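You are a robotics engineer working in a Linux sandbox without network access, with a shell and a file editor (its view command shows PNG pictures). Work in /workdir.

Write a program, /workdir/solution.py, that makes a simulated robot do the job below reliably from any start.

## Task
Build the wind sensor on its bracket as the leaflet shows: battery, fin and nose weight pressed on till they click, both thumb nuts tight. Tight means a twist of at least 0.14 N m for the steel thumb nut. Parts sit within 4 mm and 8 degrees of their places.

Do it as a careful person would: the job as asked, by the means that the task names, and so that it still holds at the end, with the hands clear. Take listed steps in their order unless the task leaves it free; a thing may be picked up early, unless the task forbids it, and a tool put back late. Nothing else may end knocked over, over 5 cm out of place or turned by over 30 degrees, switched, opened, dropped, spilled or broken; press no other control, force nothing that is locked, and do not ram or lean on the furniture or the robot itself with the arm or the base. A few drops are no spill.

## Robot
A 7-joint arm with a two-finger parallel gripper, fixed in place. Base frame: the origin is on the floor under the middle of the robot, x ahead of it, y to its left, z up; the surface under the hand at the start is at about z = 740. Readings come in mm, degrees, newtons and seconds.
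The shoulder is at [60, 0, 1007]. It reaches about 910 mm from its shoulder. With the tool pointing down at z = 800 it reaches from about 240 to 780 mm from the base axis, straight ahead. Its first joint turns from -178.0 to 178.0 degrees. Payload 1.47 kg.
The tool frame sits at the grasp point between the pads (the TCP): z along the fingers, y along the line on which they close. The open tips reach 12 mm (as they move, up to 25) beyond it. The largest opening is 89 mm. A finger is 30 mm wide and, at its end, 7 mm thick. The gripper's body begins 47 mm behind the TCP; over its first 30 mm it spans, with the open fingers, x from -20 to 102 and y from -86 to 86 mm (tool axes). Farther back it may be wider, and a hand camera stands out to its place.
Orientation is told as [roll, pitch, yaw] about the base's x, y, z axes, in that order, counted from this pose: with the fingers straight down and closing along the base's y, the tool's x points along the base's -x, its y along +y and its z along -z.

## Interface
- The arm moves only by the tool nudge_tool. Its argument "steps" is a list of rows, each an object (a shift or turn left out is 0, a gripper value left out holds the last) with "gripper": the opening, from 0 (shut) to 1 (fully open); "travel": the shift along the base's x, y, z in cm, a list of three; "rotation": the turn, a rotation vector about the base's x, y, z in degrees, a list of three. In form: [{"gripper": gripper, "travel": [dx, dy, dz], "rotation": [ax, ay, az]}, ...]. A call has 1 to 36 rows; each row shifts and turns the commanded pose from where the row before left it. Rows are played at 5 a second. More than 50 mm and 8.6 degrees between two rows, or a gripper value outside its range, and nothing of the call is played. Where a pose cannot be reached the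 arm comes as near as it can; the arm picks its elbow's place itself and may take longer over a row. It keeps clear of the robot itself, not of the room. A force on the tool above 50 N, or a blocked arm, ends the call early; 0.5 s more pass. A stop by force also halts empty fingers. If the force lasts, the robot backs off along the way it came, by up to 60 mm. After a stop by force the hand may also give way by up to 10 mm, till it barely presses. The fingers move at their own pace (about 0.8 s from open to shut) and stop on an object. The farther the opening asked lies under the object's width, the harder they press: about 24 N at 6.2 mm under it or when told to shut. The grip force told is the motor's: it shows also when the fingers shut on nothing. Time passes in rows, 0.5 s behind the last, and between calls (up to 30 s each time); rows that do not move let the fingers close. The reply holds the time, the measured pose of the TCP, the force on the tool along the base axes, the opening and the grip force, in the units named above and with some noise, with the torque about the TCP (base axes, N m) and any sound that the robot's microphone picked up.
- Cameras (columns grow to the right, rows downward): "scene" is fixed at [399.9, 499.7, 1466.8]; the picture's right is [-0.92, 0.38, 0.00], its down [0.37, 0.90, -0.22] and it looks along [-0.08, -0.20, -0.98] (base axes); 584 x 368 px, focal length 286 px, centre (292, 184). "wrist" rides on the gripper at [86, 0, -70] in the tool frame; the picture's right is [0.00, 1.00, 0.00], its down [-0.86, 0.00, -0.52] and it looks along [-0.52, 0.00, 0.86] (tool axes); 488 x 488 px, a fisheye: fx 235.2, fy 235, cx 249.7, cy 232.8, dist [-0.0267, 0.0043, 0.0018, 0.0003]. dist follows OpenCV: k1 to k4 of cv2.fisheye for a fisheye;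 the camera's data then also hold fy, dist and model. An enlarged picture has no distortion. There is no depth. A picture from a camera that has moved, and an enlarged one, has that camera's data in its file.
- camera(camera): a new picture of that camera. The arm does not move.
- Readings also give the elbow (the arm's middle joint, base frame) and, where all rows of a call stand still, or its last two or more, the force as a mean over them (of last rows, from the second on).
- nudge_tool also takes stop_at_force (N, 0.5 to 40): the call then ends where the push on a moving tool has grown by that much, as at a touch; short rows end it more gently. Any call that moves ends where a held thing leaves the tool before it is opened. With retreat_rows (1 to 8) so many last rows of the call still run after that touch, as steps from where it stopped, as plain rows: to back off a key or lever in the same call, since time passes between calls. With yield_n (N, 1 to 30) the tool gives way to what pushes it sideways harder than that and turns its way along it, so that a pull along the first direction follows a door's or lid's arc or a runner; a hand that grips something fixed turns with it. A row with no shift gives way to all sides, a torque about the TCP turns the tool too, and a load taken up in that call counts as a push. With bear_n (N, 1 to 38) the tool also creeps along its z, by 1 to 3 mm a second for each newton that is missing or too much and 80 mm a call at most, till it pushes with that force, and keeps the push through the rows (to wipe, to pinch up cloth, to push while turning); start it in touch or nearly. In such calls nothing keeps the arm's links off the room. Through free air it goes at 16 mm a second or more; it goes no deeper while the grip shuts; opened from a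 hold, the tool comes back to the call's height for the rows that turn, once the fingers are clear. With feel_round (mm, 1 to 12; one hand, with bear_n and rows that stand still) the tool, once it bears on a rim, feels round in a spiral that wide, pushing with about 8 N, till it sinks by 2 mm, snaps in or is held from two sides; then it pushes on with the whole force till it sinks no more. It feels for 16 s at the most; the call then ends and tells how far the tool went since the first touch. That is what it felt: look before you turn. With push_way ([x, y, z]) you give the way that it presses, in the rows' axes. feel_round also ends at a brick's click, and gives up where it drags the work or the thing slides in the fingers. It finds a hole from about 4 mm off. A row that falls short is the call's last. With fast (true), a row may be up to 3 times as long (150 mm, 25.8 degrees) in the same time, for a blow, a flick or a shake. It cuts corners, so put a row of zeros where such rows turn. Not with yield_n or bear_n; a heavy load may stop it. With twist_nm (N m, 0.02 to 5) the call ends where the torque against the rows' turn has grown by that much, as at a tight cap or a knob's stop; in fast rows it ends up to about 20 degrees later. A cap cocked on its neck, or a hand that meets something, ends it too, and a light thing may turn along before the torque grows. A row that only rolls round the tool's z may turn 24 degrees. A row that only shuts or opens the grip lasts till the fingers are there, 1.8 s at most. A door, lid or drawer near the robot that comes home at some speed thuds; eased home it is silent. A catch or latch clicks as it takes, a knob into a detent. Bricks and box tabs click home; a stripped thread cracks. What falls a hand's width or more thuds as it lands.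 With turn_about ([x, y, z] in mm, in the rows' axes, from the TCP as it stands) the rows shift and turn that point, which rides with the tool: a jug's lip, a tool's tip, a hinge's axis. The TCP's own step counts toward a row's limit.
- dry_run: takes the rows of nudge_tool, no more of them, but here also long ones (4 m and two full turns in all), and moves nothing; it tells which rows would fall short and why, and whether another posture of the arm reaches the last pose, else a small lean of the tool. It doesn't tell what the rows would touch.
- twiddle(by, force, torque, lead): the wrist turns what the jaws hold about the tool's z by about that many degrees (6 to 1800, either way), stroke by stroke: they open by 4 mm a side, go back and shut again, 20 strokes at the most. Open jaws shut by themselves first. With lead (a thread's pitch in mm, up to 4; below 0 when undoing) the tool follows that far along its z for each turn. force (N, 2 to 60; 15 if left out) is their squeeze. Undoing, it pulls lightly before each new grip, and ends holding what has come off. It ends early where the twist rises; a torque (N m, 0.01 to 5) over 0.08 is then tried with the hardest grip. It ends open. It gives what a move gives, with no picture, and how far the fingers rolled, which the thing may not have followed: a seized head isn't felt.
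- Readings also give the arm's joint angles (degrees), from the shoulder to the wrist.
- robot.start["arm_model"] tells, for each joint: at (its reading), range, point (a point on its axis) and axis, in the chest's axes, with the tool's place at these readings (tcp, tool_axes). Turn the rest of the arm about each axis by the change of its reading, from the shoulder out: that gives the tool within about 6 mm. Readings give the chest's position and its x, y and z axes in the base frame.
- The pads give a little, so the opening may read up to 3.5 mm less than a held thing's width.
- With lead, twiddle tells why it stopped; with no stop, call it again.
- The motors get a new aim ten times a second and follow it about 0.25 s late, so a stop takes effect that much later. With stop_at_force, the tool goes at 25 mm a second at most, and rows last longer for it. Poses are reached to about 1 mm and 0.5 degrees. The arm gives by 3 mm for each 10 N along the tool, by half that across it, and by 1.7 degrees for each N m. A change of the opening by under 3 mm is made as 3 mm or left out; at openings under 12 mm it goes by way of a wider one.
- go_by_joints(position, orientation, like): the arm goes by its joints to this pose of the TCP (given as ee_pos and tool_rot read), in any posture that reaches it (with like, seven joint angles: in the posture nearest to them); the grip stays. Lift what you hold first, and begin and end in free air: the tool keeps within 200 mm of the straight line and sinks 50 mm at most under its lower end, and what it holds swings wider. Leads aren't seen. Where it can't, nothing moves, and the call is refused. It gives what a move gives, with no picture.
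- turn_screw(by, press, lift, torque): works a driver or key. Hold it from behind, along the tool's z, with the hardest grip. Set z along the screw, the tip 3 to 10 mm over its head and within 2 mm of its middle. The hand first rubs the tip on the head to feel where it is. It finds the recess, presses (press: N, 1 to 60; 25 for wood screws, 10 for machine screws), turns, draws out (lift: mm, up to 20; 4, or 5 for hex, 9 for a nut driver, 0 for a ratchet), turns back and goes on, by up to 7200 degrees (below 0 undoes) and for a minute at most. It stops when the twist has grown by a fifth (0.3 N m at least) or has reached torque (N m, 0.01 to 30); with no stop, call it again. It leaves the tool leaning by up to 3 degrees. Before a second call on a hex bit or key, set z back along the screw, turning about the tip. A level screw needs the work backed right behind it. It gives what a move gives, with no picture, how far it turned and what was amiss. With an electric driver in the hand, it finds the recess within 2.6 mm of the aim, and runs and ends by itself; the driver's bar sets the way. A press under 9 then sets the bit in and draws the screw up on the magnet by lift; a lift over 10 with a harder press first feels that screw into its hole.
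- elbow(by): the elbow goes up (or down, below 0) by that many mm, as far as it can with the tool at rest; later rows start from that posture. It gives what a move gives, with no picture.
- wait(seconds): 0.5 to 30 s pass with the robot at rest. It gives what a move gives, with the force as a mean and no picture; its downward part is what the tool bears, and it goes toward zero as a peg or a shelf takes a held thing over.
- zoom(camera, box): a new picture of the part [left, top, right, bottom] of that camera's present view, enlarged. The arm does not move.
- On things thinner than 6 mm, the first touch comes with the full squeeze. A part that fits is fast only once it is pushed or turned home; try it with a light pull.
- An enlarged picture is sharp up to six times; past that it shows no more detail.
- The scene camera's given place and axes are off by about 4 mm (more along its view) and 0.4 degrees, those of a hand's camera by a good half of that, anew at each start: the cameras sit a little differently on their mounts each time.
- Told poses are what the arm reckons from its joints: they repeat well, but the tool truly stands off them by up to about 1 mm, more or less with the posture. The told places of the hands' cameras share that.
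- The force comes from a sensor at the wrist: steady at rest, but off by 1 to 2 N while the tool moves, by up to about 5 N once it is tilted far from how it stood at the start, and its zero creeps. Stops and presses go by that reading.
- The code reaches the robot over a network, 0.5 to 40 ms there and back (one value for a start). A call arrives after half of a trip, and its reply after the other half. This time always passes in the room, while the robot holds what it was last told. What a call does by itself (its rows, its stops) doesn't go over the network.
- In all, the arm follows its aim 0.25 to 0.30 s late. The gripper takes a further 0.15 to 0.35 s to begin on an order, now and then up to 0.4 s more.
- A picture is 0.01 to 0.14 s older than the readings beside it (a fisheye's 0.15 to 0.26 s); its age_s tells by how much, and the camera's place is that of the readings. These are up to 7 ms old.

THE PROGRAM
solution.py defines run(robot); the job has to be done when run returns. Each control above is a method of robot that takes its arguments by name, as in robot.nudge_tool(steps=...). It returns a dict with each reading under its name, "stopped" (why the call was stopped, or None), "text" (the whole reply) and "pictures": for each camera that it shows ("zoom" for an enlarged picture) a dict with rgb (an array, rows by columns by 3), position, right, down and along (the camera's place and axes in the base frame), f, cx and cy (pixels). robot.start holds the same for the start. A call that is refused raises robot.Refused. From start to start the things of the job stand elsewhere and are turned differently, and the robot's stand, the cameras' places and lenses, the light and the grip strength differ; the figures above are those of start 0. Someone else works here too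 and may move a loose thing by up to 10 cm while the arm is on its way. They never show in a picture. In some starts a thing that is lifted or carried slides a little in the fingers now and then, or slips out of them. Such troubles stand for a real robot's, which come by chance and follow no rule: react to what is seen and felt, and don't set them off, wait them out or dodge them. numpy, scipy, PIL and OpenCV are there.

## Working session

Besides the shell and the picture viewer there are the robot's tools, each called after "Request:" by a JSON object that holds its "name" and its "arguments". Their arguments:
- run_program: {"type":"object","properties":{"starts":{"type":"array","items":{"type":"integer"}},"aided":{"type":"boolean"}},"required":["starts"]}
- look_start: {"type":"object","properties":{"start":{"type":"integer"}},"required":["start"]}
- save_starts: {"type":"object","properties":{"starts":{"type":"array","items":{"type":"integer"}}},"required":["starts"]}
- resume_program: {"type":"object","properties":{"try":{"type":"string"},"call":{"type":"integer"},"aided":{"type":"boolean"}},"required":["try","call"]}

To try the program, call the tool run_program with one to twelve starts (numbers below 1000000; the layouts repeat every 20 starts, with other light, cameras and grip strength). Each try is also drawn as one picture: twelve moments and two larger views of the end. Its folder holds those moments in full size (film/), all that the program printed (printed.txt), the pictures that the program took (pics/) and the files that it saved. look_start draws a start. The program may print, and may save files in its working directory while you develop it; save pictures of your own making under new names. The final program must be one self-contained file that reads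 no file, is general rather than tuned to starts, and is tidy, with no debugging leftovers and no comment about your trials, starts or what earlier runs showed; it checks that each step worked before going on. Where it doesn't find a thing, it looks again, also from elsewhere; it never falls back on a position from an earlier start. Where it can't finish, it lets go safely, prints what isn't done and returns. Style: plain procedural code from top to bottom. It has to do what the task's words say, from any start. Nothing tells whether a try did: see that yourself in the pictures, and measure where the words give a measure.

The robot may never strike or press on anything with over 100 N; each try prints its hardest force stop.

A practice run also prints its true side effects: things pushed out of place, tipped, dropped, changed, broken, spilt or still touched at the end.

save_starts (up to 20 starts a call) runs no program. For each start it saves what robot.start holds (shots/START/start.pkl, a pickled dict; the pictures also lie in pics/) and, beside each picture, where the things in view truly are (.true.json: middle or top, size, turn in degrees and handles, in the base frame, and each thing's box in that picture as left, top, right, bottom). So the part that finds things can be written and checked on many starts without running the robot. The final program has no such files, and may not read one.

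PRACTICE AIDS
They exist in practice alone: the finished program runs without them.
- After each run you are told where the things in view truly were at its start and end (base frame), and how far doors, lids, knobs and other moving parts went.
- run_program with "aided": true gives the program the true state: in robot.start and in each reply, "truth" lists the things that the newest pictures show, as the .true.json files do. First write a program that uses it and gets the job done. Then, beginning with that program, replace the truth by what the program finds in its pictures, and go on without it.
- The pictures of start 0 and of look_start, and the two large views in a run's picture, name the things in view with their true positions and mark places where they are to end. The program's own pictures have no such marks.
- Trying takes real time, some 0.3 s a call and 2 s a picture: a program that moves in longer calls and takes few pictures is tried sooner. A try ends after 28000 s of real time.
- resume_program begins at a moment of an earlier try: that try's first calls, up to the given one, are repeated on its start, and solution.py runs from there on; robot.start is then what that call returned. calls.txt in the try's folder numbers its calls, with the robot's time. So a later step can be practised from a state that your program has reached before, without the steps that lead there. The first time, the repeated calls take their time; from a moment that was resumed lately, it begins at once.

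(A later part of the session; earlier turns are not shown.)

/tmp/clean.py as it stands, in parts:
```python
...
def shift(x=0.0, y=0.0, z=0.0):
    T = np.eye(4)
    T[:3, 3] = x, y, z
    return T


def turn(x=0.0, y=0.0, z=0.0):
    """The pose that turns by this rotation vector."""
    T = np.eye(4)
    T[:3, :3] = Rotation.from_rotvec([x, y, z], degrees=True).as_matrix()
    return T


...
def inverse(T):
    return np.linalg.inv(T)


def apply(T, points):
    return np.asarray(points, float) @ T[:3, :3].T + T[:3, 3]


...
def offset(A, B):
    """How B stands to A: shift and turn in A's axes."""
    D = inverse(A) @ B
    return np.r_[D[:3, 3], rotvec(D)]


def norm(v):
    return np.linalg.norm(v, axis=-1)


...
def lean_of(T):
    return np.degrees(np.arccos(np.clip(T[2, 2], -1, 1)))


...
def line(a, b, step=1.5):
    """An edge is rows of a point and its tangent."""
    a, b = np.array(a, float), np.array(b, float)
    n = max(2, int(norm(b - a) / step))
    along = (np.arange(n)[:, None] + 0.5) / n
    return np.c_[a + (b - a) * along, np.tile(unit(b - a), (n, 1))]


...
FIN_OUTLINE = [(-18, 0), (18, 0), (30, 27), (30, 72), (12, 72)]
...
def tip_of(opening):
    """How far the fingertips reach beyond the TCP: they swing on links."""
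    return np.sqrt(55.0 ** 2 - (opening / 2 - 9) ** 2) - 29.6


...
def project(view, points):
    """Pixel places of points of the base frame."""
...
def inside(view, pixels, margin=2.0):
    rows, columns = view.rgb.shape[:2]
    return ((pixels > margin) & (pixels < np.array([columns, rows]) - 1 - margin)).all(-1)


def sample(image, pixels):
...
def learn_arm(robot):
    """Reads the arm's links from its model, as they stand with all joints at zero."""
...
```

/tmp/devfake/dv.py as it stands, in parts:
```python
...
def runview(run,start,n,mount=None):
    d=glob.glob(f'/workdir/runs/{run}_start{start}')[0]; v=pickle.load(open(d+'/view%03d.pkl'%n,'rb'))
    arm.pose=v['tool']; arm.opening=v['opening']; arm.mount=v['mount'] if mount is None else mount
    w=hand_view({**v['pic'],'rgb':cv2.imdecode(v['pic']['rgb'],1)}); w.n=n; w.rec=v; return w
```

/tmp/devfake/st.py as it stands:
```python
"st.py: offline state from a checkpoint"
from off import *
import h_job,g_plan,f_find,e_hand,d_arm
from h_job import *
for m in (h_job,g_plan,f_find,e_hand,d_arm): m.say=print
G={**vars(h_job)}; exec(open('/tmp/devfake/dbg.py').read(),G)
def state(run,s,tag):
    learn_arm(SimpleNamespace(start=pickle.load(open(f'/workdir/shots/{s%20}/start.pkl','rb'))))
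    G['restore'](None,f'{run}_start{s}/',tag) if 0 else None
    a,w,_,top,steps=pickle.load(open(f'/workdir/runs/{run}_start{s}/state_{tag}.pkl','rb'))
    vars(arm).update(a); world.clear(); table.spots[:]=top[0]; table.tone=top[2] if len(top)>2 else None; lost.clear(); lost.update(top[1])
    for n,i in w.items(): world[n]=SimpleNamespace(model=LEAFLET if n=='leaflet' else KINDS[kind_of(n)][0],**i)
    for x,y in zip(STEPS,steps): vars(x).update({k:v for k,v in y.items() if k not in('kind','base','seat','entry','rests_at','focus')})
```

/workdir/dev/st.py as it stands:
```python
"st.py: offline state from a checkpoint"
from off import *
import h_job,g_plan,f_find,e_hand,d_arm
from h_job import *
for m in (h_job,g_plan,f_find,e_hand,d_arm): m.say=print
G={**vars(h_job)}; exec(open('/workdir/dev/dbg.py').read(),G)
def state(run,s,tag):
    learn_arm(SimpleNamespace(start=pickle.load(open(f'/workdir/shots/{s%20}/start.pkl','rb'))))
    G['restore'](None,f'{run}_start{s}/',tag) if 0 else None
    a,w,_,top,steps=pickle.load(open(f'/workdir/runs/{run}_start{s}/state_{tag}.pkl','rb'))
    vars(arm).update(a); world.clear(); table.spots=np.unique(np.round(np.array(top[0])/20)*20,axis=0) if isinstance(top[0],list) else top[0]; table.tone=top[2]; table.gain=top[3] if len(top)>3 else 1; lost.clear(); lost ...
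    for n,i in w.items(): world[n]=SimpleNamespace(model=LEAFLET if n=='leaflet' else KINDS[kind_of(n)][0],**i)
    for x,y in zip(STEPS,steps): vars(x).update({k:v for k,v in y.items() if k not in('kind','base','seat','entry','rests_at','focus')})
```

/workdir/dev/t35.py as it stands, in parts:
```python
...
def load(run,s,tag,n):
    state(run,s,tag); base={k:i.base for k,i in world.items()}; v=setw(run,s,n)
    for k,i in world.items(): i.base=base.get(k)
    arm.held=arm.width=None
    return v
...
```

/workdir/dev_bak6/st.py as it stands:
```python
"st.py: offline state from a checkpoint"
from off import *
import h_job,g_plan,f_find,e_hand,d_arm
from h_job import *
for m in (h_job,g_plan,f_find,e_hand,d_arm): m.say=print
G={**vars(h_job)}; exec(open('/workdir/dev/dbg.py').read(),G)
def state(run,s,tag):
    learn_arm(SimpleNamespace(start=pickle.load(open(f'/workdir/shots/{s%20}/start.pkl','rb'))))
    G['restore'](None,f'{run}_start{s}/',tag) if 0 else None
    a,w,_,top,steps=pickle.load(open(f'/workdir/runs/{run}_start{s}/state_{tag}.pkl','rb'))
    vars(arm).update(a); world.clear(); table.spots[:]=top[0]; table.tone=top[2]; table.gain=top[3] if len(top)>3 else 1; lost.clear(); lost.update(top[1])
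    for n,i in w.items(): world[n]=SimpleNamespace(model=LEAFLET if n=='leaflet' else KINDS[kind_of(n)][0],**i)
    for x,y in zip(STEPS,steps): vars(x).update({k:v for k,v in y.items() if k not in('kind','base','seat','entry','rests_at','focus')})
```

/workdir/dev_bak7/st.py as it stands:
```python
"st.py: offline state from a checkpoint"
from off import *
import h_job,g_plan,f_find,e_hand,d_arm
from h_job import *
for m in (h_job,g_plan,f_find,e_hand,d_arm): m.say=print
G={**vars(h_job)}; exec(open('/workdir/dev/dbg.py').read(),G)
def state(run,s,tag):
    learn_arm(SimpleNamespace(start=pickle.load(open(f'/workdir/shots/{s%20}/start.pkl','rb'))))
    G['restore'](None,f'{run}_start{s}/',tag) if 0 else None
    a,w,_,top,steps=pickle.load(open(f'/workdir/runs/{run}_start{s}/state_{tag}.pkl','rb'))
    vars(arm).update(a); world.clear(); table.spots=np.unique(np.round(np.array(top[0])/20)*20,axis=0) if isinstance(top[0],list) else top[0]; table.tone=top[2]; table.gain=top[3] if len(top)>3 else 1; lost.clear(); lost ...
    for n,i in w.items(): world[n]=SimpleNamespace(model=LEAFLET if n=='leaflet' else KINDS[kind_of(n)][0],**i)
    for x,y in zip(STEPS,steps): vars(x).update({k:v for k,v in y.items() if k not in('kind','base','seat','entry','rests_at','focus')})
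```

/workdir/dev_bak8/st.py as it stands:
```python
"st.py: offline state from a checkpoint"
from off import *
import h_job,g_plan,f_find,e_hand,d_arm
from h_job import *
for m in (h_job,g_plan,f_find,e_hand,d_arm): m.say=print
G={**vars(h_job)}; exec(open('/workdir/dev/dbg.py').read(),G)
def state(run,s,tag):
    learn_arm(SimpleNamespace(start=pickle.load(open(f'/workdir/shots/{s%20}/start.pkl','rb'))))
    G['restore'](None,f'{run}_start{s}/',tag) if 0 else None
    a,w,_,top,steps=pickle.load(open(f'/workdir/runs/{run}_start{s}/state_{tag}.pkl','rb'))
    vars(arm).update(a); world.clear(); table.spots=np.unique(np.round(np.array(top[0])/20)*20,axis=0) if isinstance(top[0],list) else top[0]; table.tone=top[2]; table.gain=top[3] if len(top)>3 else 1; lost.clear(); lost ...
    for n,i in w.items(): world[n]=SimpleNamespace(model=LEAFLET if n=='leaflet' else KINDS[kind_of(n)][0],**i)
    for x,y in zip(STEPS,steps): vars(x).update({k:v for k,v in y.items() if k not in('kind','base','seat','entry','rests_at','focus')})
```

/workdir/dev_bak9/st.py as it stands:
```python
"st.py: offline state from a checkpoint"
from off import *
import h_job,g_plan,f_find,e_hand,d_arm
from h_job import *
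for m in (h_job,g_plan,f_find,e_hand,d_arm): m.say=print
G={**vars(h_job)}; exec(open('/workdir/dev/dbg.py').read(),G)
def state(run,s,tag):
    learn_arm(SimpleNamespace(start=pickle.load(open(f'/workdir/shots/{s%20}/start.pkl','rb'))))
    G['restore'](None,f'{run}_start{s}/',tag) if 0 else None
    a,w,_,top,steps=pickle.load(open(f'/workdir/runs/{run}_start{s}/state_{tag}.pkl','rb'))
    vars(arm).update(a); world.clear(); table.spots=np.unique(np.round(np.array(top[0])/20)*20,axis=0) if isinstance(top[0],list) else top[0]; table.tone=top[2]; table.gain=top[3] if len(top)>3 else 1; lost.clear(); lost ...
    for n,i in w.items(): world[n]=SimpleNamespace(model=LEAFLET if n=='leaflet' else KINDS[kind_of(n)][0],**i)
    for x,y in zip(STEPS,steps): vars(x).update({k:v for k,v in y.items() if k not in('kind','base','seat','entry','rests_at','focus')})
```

View /workdir/pics/a.png

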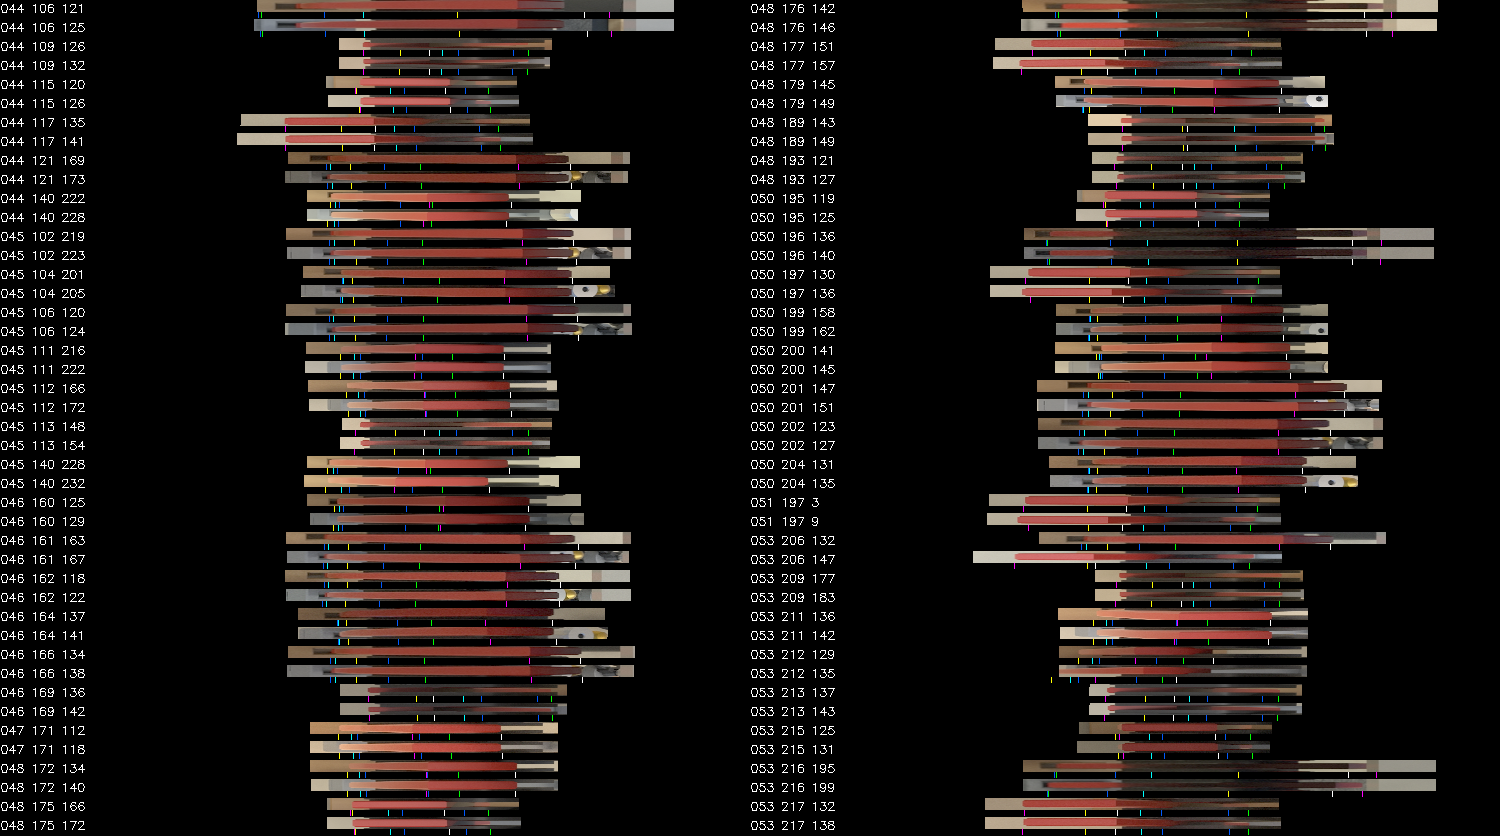

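```bash
cd /workdir/dev; cat > t48.py <<'E'
from st import *
rows=pickle.load(open('fins.pkl','rb'))
learn_arm(SimpleNamespace(start=pickle.load(open('/workdir/shots/0/start.pkl','rb'))))
CORNERS=np.array([(x,0,z) for x,z in FIN_OUTLINE+[(-12,-12),(12,-12)]])
data=[]
for r in rows:
    v=dv.runview(*r[:3]); T=v.rec['tool']@v.rec['in_hand']
    H=inverse(v.tool)@T; eye=(inverse(v.tool)@v.pose)[:3,3]; y=apply(H,[6,0,30])[1]
    a=np.radians(np.arange(5,85,.1))
    P=np.stack([np.c_[eye[0]-105*np.sin(a),0*a+y+dy,eye[2]+105*np.cos(a)] for dy in np.linspace(-1.5,1.5,7)])
    px=project(v,apply(v.tool,P.reshape(-1,3))).reshape(7,-1,2)
    t=[t for t in v.rec['truth'] if t['name']=='tail fin'][0]
    data.append(dict(r=r,rgb=sample(v.rgb,px),ins=inside(v,px),H=H,eye=eye,tool=v.tool,t=t))
pickle.dump(data,open('finstrips.pkl','wb'))
E
python3 t48.py; cat > t49.py <<'E'
from st import *
data=pickle.load(open('finstrips.pkl','rb'))
CORNERS=np.array([(x,0,z) for x,z in FIN_OUTLINE+[(-12,-12),(12,-12)]])
seenr=collections.Counter(); ims=[]
for d in data:
    r=d['r']; seenr[r[:2]]+=1
    if seenr[r[:2]] not in (1,3): continue
    rgb=cv2.GaussianBlur(d['rgb'],(0,0),1); x=np.log((rgb[...,0]+8)/(rgb[...,1]+8)).max(0)*d['ins'].all(0)
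    top=np.percentile(x[d['ins'].all(0)],90)
    im=np.zeros((36,800,3),np.uint8)
    for l in (0,.4): im[int(30-28*l)]=60
    im[:]=np.maximum(im,(255*(rgb[3]/255)**.6*d['ins'][3][:,None]*.5).astype(np.uint8))
    cv2.polylines(im,[np.c_[np.arange(800),30-28*x/top].astype(np.int32)],False,(255,255,255))
    c=apply(d['H']@shift(*r[3]*[1,0,1]),CORNERS)-d['eye']; u=(np.degrees(np.arctan2(-c[:,0],c[:,2]))-5)*10
    for k in (u.min(),u.max()): cv2.line(im,(int(k),0),(int(k),35),(0,255,0))
    cv2.putText(im,'%s %d %d %.2f'%(*r[:3],top),(0,12),0,.4,(255,255,255)); ims.append(im[:,:760])
h=22
for j in (0,1): cv2.imwrite('/workdir/pics/%s.png'%'ab'[j],np.hstack([np.vstack(ims[44*j:44*j+h]),np.vstack(ims[44*j+h:44*j+44])])[...,::-1])
E
python3 t49.py
```

```text
(no output)
```

View /workdir/pics/a.png

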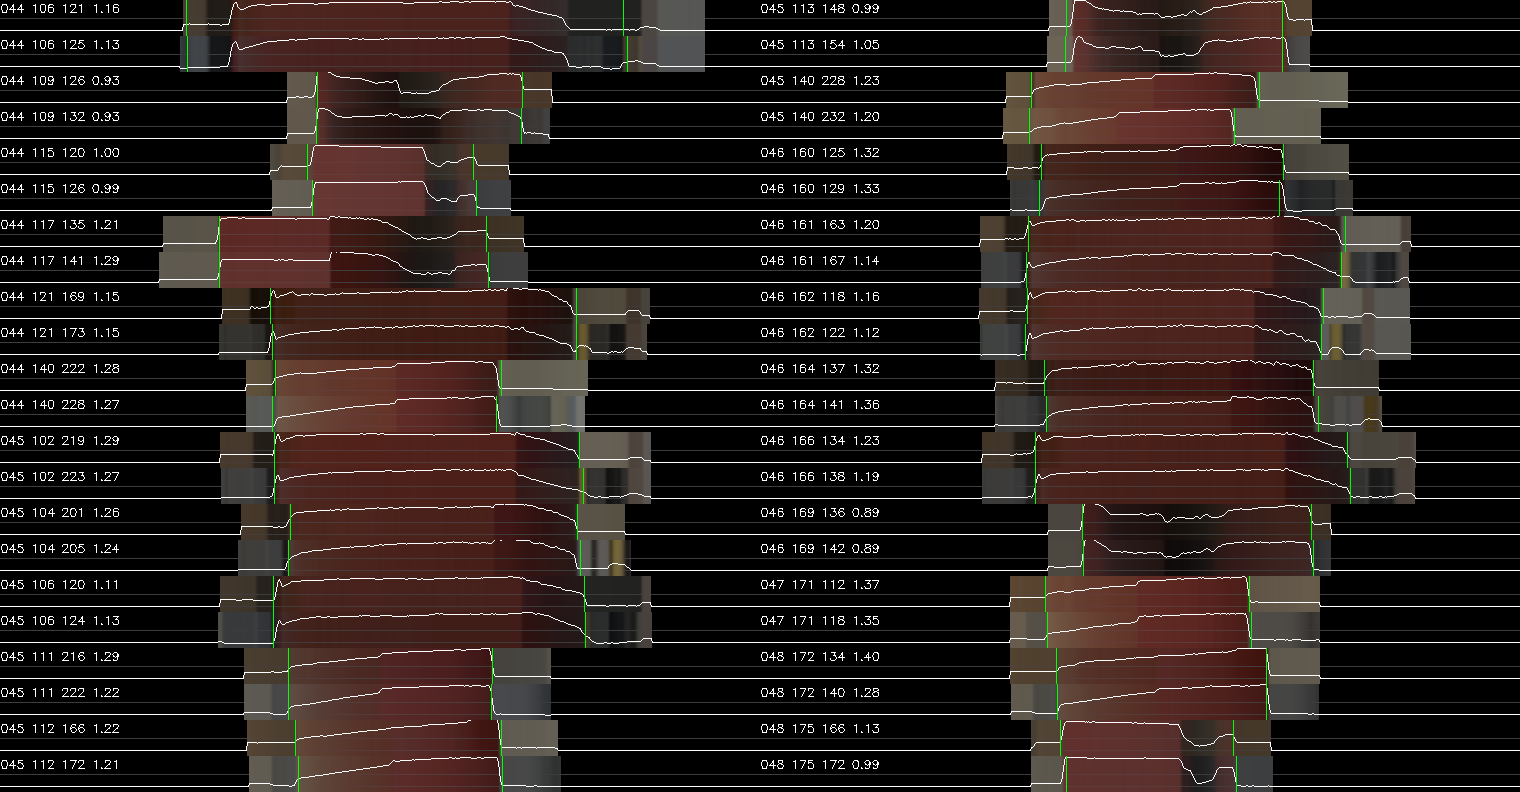

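View /workdir/pics/b.png

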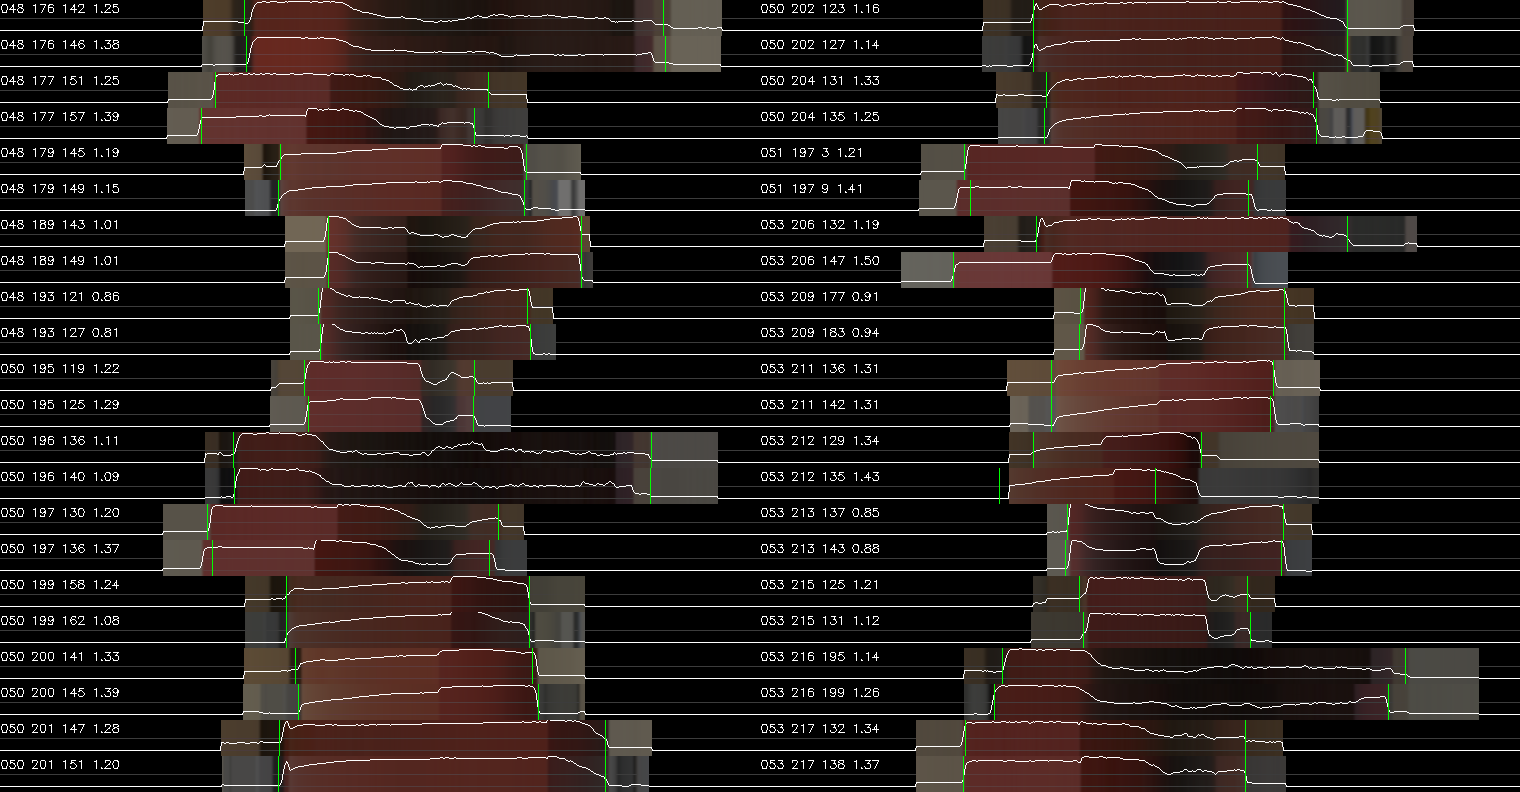

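```bash
cd /workdir/dev; cat > t50.py <<'E'
from st import *
data=pickle.load(open('finstrips.pkl','rb'))
CORNERS=np.array([(x,0,z) for x,z in FIN_OUTLINE+[(-12,-12),(12,-12)]])
A=np.arange(5,85,.1)
def slid(d,H,P):
    rgb=cv2.GaussianBlur(d['rgb'],(0,0),1); ins=d['ins'].all(0)
    red=np.log((rgb[...,0]+8)/(rgb[...,1]+8)).max(0); red=red/np.percentile(red[ins],90)
    rise=np.roll(red,-P['w'])-np.roll(red,P['w']); rise=rise*(np.roll(ins,-P['w'])&np.roll(ins,P['w'])); rise=rise/(abs(rise)+P['sat'])
    mass=np.cumsum((red-P['thr']).clip(0)*ins)*.1
    down=-d['tool'][2,:3]*[1,0,1]; down=down/norm(down); side=np.cross([0,1,0],down)
    s,u,t=np.array(np.meshgrid(np.arange(-3,28,.5),np.arange(-3,3.1,1),np.arange(-12,12.1,.5))).reshape(3,-1)
    pads=np.array([0,0,tip_of(4)-5])
    C=apply(H,CORNERS)-pads
    R=Rotation.from_rotvec(np.outer(np.radians(t),[0,1,0])).as_matrix()
    c=np.einsum('nij,kj->nki',R,C)+pads+(s[:,None]*down+u[:,None]*side)[:,None]-d['eye']
    a=np.degrees(np.arctan2(-c[...,0],c[...,2])); a0,a1=a.min(1),a.max(1)
    f=lambda v,a: np.interp(a,A,v)
    prior=P['p']*(np.log1p((s/np.where(s>0,P['s'],.7))**2)+(u/(.6+.1*abs(s)))**2/2+np.log1p((t/(P['t']+.25*abs(s)))**2))
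    score=f(rise,a0)-f(rise,a1)+P['m']*(f(mass,a1)-f(mass,a0))-prior
    i=score.argmax()
    return shift(*pads+s[i]*down+u[i]*side)@turn(y=t[i])@shift(*-pads)@H,(s[i],u[i],t[i]),f(rise,a0[i]),f(rise,a1[i])
def trial(P,show=False):
    last=None; E=[];E0=[]
    for d in data:
        r=d['r']; same=last and last['r'][:2]==r[:2] and r[2]-last['r'][2]<8 and norm(offset(last['H'],d['H'])[:3])<12 and not(r[1]==140 and r[2]==326)
        H=Hn if same else d['H']
        Hn,mv,r0,r1=slid(d,H,P); T=d['tool']@Hn
        e=(np.array(d['t']['centre'])-apply(T,[6,0,30]))@T[:3,:3]; last=d
        E.append(norm(e[[0,2]])); E0.append(norm(r[4][[0,2]]))
        if show and (E[-1]>2 or E0[-1]>2.6 or any(abs(np.array(mv))>1)): print(*r[:3],'old',r[4][[0,2]],'new',e[[0,2]],'tilt',r[5],'%.0f'%lean_of(T),np.array(mv),'%.2f %.2f'%(r0,r1))
    E,E0=np.array(E),np.array(E0); print(P,'mean %.2f/%.2f  >2: %d/%d >4: %d/%d  calm %.2f/%.2f'%(E.mean(),E0.mean(),(E>2).sum(),(E0>2).sum(),(E>4).sum(),(E0>4).sum(),E[E0<2].mean(),E0[E0<2].mean()))
P=dict(w=5,sat=.15,thr=.45,p=.08,s=2,t=1,m=.5)
if __name__=='__main__': trial(P,True)
E
python3 t50.py
```

```text
044 106 121 old [-11.92  -0.54] new [-11.02  -3.79] tilt 0 1 [-3.  1.  1.] 0.81 -0.40
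044 106 122 old [-12.12   0.17] new [-11.27  -3.28] tilt 3 4 [0. 0. 0.] 0.83 -0.38
044 106 125 old [-12.03   0.38] new [-11.18  -3.07] tilt 3 4 [0. 0. 0.] 0.82 -0.39
045 113 149 old [1.49 0.22] new [2.06 0.11] tilt 3 3 [0. 0. 0.] 0.85 -0.86
045 140 229 old [1.46 0.56] new [1.56 1.34] tilt 0 0 [0.5 0.  0. ] 0.58 -0.86
045 140 232 old [0.6  0.94] new [2.04 6.6 ] tilt 0 4 [ 4.5 -1.  -2. ] 0.48 -0.86
045 140 233 old [0.75 0.5 ] new [2.17 6.15] tilt 0 5 [0. 0. 0.] 0.48 -0.86
045 140 236 old [-0.02  0.45] new [1.89 6.66] tilt 0 5 [-0.5  0.   6.5] 0.61 -0.85
045 140 237 old [0.76 1.12] new [2.72 7.26] tilt 0 5 [0. 0. 0.] 0.52 -0.86
045 140 240 old [0.17 0.98] new [ 4.45 13.51] tilt 0 9 [ 9.  -2.  -1.5] 0.47 -0.86
045 140 241 old [0.33 0.15] new [ 4.47 12.66] tilt 1 10 [0. 0. 0.] 0.47 -0.86
045 140 244 old [-0.09  0.45] new [-2.33  5.51] tilt 0 9 [ 2.   0.  -0.5] 0.00 -0.84
045 140 245 old [0.39 0.35] new [-1.79  5.83] tilt 0 9 [0.5 0.  0. ] -0.02 -0.85
045 140 248 old [0.34 0.92] new [1.62 5.33] tilt 0 3 [-2.5 -1.   0. ] 0.64 -0.86
045 140 249 old [0.24 0.91] new [1.52 5.34] tilt 0 3 [0. 0. 0.] 0.61 -0.86
045 140 260 old [0.07 0.91] new [-3.19  1.34] tilt 0 3 [11.   2.   3.5] 0.84 -0.69
045 140 261 old [-0.65  0.31] new [-3.84  0.64] tilt 0 4 [0.  0.  0.5] 0.84 -0.67
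045 140 264 old [-0.08  0.11] new [-3.94  6.7 ] tilt 1 2 [6. 0. 0.] 0.86 -0.71
045 140 265 old [-0.18  0.6 ] new [-3.98  7.2 ] tilt 1 2 [0. 0. 0.] 0.86 -0.69
045 140 286 old [ 0.59 -0.64] new [-6.59 -2.7 ] tilt 0 17 [-0.5  0.   0. ] 0.81 -0.57
045 140 287 old [ 0.56 -0.24] new [-6.44 -2.32] tilt 0 17 [0. 0. 0.] 0.79 -0.61
045 140 290 old [-0.24 -0.2 ] new [-5.59 -2.48] tilt 0 17 [-0.5 -1.   0. ] 0.83 -0.45
045 140 291 old [-0.41  0.3 ] new [-5.29 -2.05] tilt 0 17 [0. 0. 0.] 0.83 -0.48
045 140 294 old [0.34 0.87] new [-4.03 -7.01] tilt 0 29 [ 4.5  1.  12. ] 0.84 -0.72
045 140 295 old [-0.06 -0.13] new [-4.16 -8.07] tilt 0 29 [0. 0. 0.] 0.83 -0.72
045 140 298 old [-0.    0.11] new [-2.54  0.7 ] tilt 0 19 [-3. -1. -4.] 0.78 -0.55
045 140 299 old [0.07 0.81] new [-2.38  1.38] tilt 0 19 [0. 0. 0.] 0.78 -0.55
045 140 302 old [0.3 0.5] new [4.75 4.39] tilt 0 25 [15.5  1.   5.5] 0.83 -0.64
045 140 303 old [-0.37  0.6 ] new [5.4 4.2] tilt 0 25 [0. 0. 0.] 0.83 -0.65
045 140 306 old [0.3  0.11] new [ 1.03 11.49] tilt 0 31 [-2.5  0.   0. ] 0.00 -0.43
045 140 307 old [-0.59 -0.08] new [ 1.69 10.87] tilt 0 31 [0. 0. 0.] 0.00 -0.27
045 140 315 old [-0.64  1.67] new [-0.7   2.57] tilt 0 0 [0.5 0.  0. ] 0.84 -0.77
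045 140 322 old [0.1  0.46] new [0.14 2.05] tilt 0 0 [1.5 0.  0. ] 0.81 -0.42
045 140 326 old [ -0.37 -12.89] new [0.75 7.97] tilt 0 8 [21.5  0.  -8. ] 0.78 -0.73
045 140 327 old [  0.29 -12.29] new [0.53 9.18] tilt 0 7 [0.5 0.  1.5] 0.80 -0.75
048 176 143 old [-0.94  0.97] new [-2.12  3.69] tilt 3 2 [ 3.5 -1.  -0.5] 0.84 -0.72
048 176 146 old [-0.77  0.58] new [-1.97  3.3 ] tilt 3 2 [0. 0. 0.] 0.85 -0.71
048 177 157 old [ 3.64 -3.25] new [0.2  0.89] tilt 4 4 [ 4.  3. -1.] 0.81 -0.72
048 177 158 old [ 3.78 -3.24] new [0.34 0.89] tilt 4 4 [0. 0. 0.] 0.80 -0.73
050 196 137 old [ 0.37 -0.12] new [-0.75  3.82] tilt 3 3 [ 4.  -1.  -0.5] 0.85 -0.66
050 196 140 old [ 0.12 -0.23] new [-1.01  4.21] tilt 3 3 [0.5 0.  0. ] 0.83 -0.68
050 197 136 old [ 2.21 -6.72] new [ 1.28 -6.68] tilt 6 3 [0. 1. 0.] 0.83 -0.79
050 197 137 old [ 1.78 -6.73] new [ 1.37 -6.78] tilt 6 3 [0. 0. 0.] 0.83 -0.79
050 197 138 old [ 1.25 -6.45] new [ 1.41 -5.87] tilt 4 2 [1. 0. 1.] 0.84 -0.76
050 197 139 old [ 0.61 -5.8 ] new [ 1.19 -5.41] tilt 4 2 [0. 0. 0.] 0.84 -0.80
050 197 140 old [ 0.08 -5.53] new [ 1.19 -5.41] tilt 4 2 [0. 0. 0.] 0.84 -0.80
050 197 141 old [ 0.02 -5.46] new [ 1.19 -5.41] tilt 4 2 [0. 0. 0.] 0.84 -0.80
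050 197 142 old [-0.02 -5.41] new [ 1.19 -5.41] tilt 4 2 [0. 0. 0.] 0.84 -0.80
050 197 143 old [-0.02 -5.37] new [ 1.19 -5.41] tilt 4 2 [0. 0. 0.] 0.84 -0.80
050 197 144 old [-0.02 -5.34] new [ 1.19 -5.41] tilt 4 2 [0. 0. 0.] 0.84 -0.80
050 197 145 old [-0.02 -5.3 ] new [ 1.19 -5.41] tilt 4 2 [0. 0. 0.] 0.84 -0.80
050 197 146 old [-0.01 -5.27] new [ 1.19 -5.41] tilt 4 2 [0. 0. 0.] 0.84 -0.80
050 197 147 old [-0.01 -5.24] new [ 1.19 -5.41] tilt 4 2 [0. 0. 0.] 0.84 -0.80
050 197 148 old [-0.01 -5.2 ] new [ 1.19 -5.41] tilt 4 2 [0. 0. 0.] 0.84 -0.80
050 204 135 old [1.59 0.89] new [1.66 1.14] tilt 3 3 [0. 0. 0.] 0.75 -0.84
051 197 9 old [ 1.53 -6.25] new [ 0.86 -6.85] tilt 6 3 [-0.5  1.  -0.5] 0.84 -0.79
051 197 10 old [ 1.13 -5.48] new [ 1.22 -6.32] tilt 6 3 [0. 0. 0.] 0.83 -0.78
051 197 11 old [ 0.85 -5.41] new [ 1.22 -6.32] tilt 6 3 [0. 0. 0.] 0.83 -0.79
051 197 12 old [ 4.41 -9.97] new [ 2.61 -8.03] tilt 8 4 [ 3.   2.  -0.5] 0.85 -0.77
053 206 147 old [ 1.16 -2.39] new [ 1.25 -2.13] tilt 4 3 [0.5 0.  0. ] 0.81 -0.82
053 206 152 old [ 1.34 -2.76] new [ 1.18 -1.97] tilt 5 4 [0.5 0.  0. ] 0.81 -0.82
053 206 153 old [ 1.34 -2.86] new [ 1.18 -2.08] tilt 5 4 [0. 0. 0.] 0.81 -0.82
053 212 129 old [ -0.9  -19.09] new [-0.86 -4.28] tilt 0 2 [15.   0.  -2.5] 0.51 -0.80
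053 212 130 old [ -0.97 -18.41] new [-0.86 -3.6 ] tilt 3 5 [0. 0. 0.] 0.60 -0.84
053 212 135 old [  6.45 -22.05] new [ 6.67 -6.45] tilt 8 6 [0.5 0.  0. ] 0.32 -0.78
053 212 136 old [  6.15 -21.77] new [ 6.16 -5.25] tilt 8 5 [1.  0.  0.5] 0.35 -0.77
053 212 137 old [  2.06 -20.01] new [ 0.65 -0.7 ] tilt 3 5 [3.  1.  0.5] 0.58 -0.85
053 212 142 old [  2.08 -26.01] new [-0.35 -2.81] tilt 4 5 [ 4.   1.  -0.5] 0.55 -0.82
053 212 143 old [  2.   -26.61] new [-0.41 -3.42] tilt 4 5 [0. 0. 0.] 0.55 -0.82
053 216 196 old [-0.03 -4.26] new [-0.34  0.25] tilt 5 4 [4.5 0.  0.5] 0.87 -0.79
053 216 199 old [ 4.51 -8.51] new [-0.48  0.84] tilt 5 4 [0.5 0.  0. ] 0.86 -0.79
053 216 200 old [ 4.87 -8.65] new [-0.17  0.56] tilt 4 5 [0. 0. 0.] 0.86 -0.77
053 216 203 old [ 4.72 -8.55] new [-0.25  0.77] tilt 4 5 [0. 0. 0.] 0.86 -0.78
053 216 204 old [ 4.9  -8.74] new [-0.16  0.44] tilt 4 6 [0. 0. 0.] 0.86 -0.78
053 216 207 old [ 4.73 -8.49] new [-0.28  0.75] tilt 4 6 [0. 0. 0.] 0.86 -0.77
053 216 208 old [ 7.82 -5.87] new [2.13 1.93] tilt 1 6 [-1.  -1.  -0.5] 0.85 -0.76
053 216 209 old [ 8.07 -4.98] new [2.54 2.8 ] tilt 3 9 [0. 0. 0.] 0.82 -0.69
{'w': 5, 'sat': 0.15, 'thr': 0.45, 'p': 0.08, 's': 2, 't': 1, 'm': 0.5} mean 2.35/2.35  >2: 68/42 >4: 49/39  calm 1.76/0.67
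```

```bash
cd /workdir/dev; cat > t51.py <<'E'
from t50 import *
for d in data:
    r=d['r']; d['first']=pickle.load(open(f'/workdir/runs/{r[0]}_start{r[1]}/view{r[2]-1:03d}.pkl','rb'))['held']!='fin'
def trial(P,least,show=False):
    last=None; E=[];E0=[]
    for d in data:
        r=d['r']; same=last and last['r'][:2]==r[:2] and not d['first']
        H=Hn if same and off else d['H']
        if not same: off=False
        if r[1]==216 and r[2]>196: H=Hn
        Hn,mv,r0,r1=slid(d,H,P)
        far=norm(apply(Hn,CORNERS)-apply(H,CORNERS)).max()
        if far<least: Hn=H
        else: off=True
        T=d['tool']@Hn
        e=(np.array(d['t']['centre'])-apply(T,[6,0,30]))@T[:3,:3]; last=d
        E.append(norm(e[[0,2]])); E0.append(norm(r[4][[0,2]]))
        if show and (far>3): print(*r[:3],'old',r[4][[0,2]],'new',e[[0,2]],'tilt',r[5],'%.0f'%lean_of(T),np.array(mv),'%.2f %.2f'%(r0,r1),'%.1f'%far)
    E,E0=np.array(E),np.array(E0); print(P,'mean %.2f/%.2f  >2: %d/%d >4: %d/%d  calm %.2f/%.2f'%(E.mean(),E0.mean(),(E>2).sum(),(E0>2).sum(),(E>4).sum(),(E0>4).sum(),E[E0<2].mean(),E0[E0<2].mean()))
trial(P,5,True)
for k,vs in dict(p=(.04,.15,.25),m=(.1,1.5),sat=(.08,.3),w=(3,8),t=(.5,2)).items():
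    for v in vs: trial({**P,k:v},5)
E
python3 t51.py
```

```text
044 106 121 old [-11.92  -0.54] new [-11.95  -0.6 ] tilt 0 0 [-3.  1.  1.] 0.81 -0.40 3.7
045 140 290 old [-0.24 -0.2 ] new [-0.2  -0.14] tilt 0 0 [ 3.5  0.  -0.5] 0.81 -0.68 3.7
045 140 291 old [-0.41  0.3 ] new [-0.41  0.3 ] tilt 0 0 [ 3.5  0.  -0.5] 0.80 -0.67 3.7
045 140 326 old [ -0.37 -12.89] new [0.75 7.97] tilt 0 8 [21.5  0.  -8. ] 0.78 -0.73 24.6
048 177 157 old [ 3.64 -3.25] new [ 3.68 -3.28] tilt 4 3 [ 3.   3.  -0.5] 0.81 -0.72 4.6
048 177 158 old [ 3.78 -3.24] new [ 3.78 -3.24] tilt 4 3 [ 3.   3.  -0.5] 0.80 -0.73 4.6
050 196 137 old [ 0.37 -0.12] new [ 0.37 -0.12] tilt 3 3 [ 4.  -1.  -0.5] 0.84 -0.66 4.4
050 196 140 old [ 0.12 -0.23] new [ 0.12 -0.23] tilt 3 3 [ 4.  -1.  -0.5] 0.84 -0.66 4.4
053 212 129 old [ -0.9  -19.09] new [-0.86 -4.28] tilt 0 2 [15.   0.  -2.5] 0.51 -0.80 16.1
053 212 137 old [  2.06 -20.01] new [ 0.67 -0.7 ] tilt 3 5 [4.5 1.  1. ] 0.58 -0.85 5.3
053 212 142 old [  2.08 -26.01] new [ 0.81 -6.71] tilt 4 4 [ 4.   1.  -0.5] 0.55 -0.82 4.4
053 212 143 old [  2.   -26.61] new [ 0.75 -7.32] tilt 4 4 [ 4.   1.  -0.5] 0.55 -0.82 4.4
053 216 196 old [-0.03 -4.26] new [-0.03 -4.27] tilt 5 3 [4.5 0.  0.5] 0.87 -0.79 4.8
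053 216 199 old [ 4.51 -8.51] new [-0.14 -4.18] tilt 5 3 [4.5 0.  0.5] 0.86 -0.79 4.8
053 216 200 old [ 4.87 -8.65] new [ 0.17 -4.46] tilt 4 6 [4.5 0.  0.5] 0.86 -0.77 4.7
053 216 203 old [ 4.72 -8.55] new [ 0.09 -4.25] tilt 4 6 [4.5 0.  0. ] 0.86 -0.78 4.5
053 216 204 old [ 4.9  -8.74] new [ 0.18 -4.59] tilt 4 6 [4.5 0.  0.5] 0.86 -0.78 4.7
053 216 207 old [ 4.73 -8.49] new [ 0.06 -4.28] tilt 4 6 [4.5 0.  0. ] 0.86 -0.77 4.5
053 216 208 old [ 7.82 -5.87] new [ 3.53 -2.18] tilt 1 6 [ 3. -1.  0.] 0.85 -0.75 3.2
053 216 209 old [ 8.07 -4.98] new [ 3.94 -1.31] tilt 3 9 [ 3.  -1.  -0.5] 0.82 -0.69 3.4
{'w': 5, 'sat': 0.15, 'thr': 0.45, 'p': 0.08, 's': 2, 't': 1, 'm': 0.5} mean 1.68/2.35  >2: 41/42 >4: 37/39  calm 0.70/0.67
{'w': 5, 'sat': 0.15, 'thr': 0.45, 'p': 0.04, 's': 2, 't': 1, 'm': 0.5} mean 2.31/2.35  >2: 49/42 >4: 45/39  calm 1.64/0.67
{'w': 5, 'sat': 0.15, 'thr': 0.45, 'p': 0.15, 's': 2, 't': 1, 'm': 0.5} mean 1.60/2.35  >2: 38/42 >4: 33/39  calm 0.70/0.67
{'w': 5, 'sat': 0.15, 'thr': 0.45, 'p': 0.25, 's': 2, 't': 1, 'm': 0.5} mean 1.74/2.35  >2: 41/42 >4: 36/39  calm 0.70/0.67
{'w': 5, 'sat': 0.15, 'thr': 0.45, 'p': 0.08, 's': 2, 't': 1, 'm': 0.1} mean 1.64/2.35  >2: 39/42 >4: 35/39  calm 0.70/0.67
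{'w': 5, 'sat': 0.15, 'thr': 0.45, 'p': 0.08, 's': 2, 't': 1, 'm': 1.5} mean 1.58/2.35  >2: 34/42 >4: 30/39  calm 0.70/0.67
{'w': 5, 'sat': 0.08, 'thr': 0.45, 'p': 0.08, 's': 2, 't': 1, 'm': 0.5} mean 1.63/2.35  >2: 39/42 >4: 34/39  calm 0.70/0.67
{'w': 5, 'sat': 0.3, 'thr': 0.45, 'p': 0.08, 's': 2, 't': 1, 'm': 0.5} mean 1.68/2.35  >2: 41/42 >4: 37/39  calm 0.70/0.67
{'w': 3, 'sat': 0.15, 'thr': 0.45, 'p': 0.08, 's': 2, 't': 1, 'm': 0.5} mean 1.76/2.35  >2: 42/42 >4: 37/39  calm 0.93/0.67
{'w': 8, 'sat': 0.15, 'thr': 0.45, 'p': 0.08, 's': 2, 't': 1, 'm': 0.5} mean 1.69/2.35  >2: 42/42 >4: 37/39  calm 0.70/0.67
{'w': 5, 'sat': 0.15, 'thr': 0.45, 'p': 0.08, 's': 2, 't': 0.5, 'm': 0.5} mean 1.63/2.35  >2: 40/42 >4: 35/39  calm 0.70/0.67
{'w': 5, 'sat': 0.15, 'thr': 0.45, 'p': 0.08, 's': 2, 't': 2, 'm': 0.5} mean 1.78/2.35  >2: 39/42 >4: 35/39  calm 0.83/0.67
```

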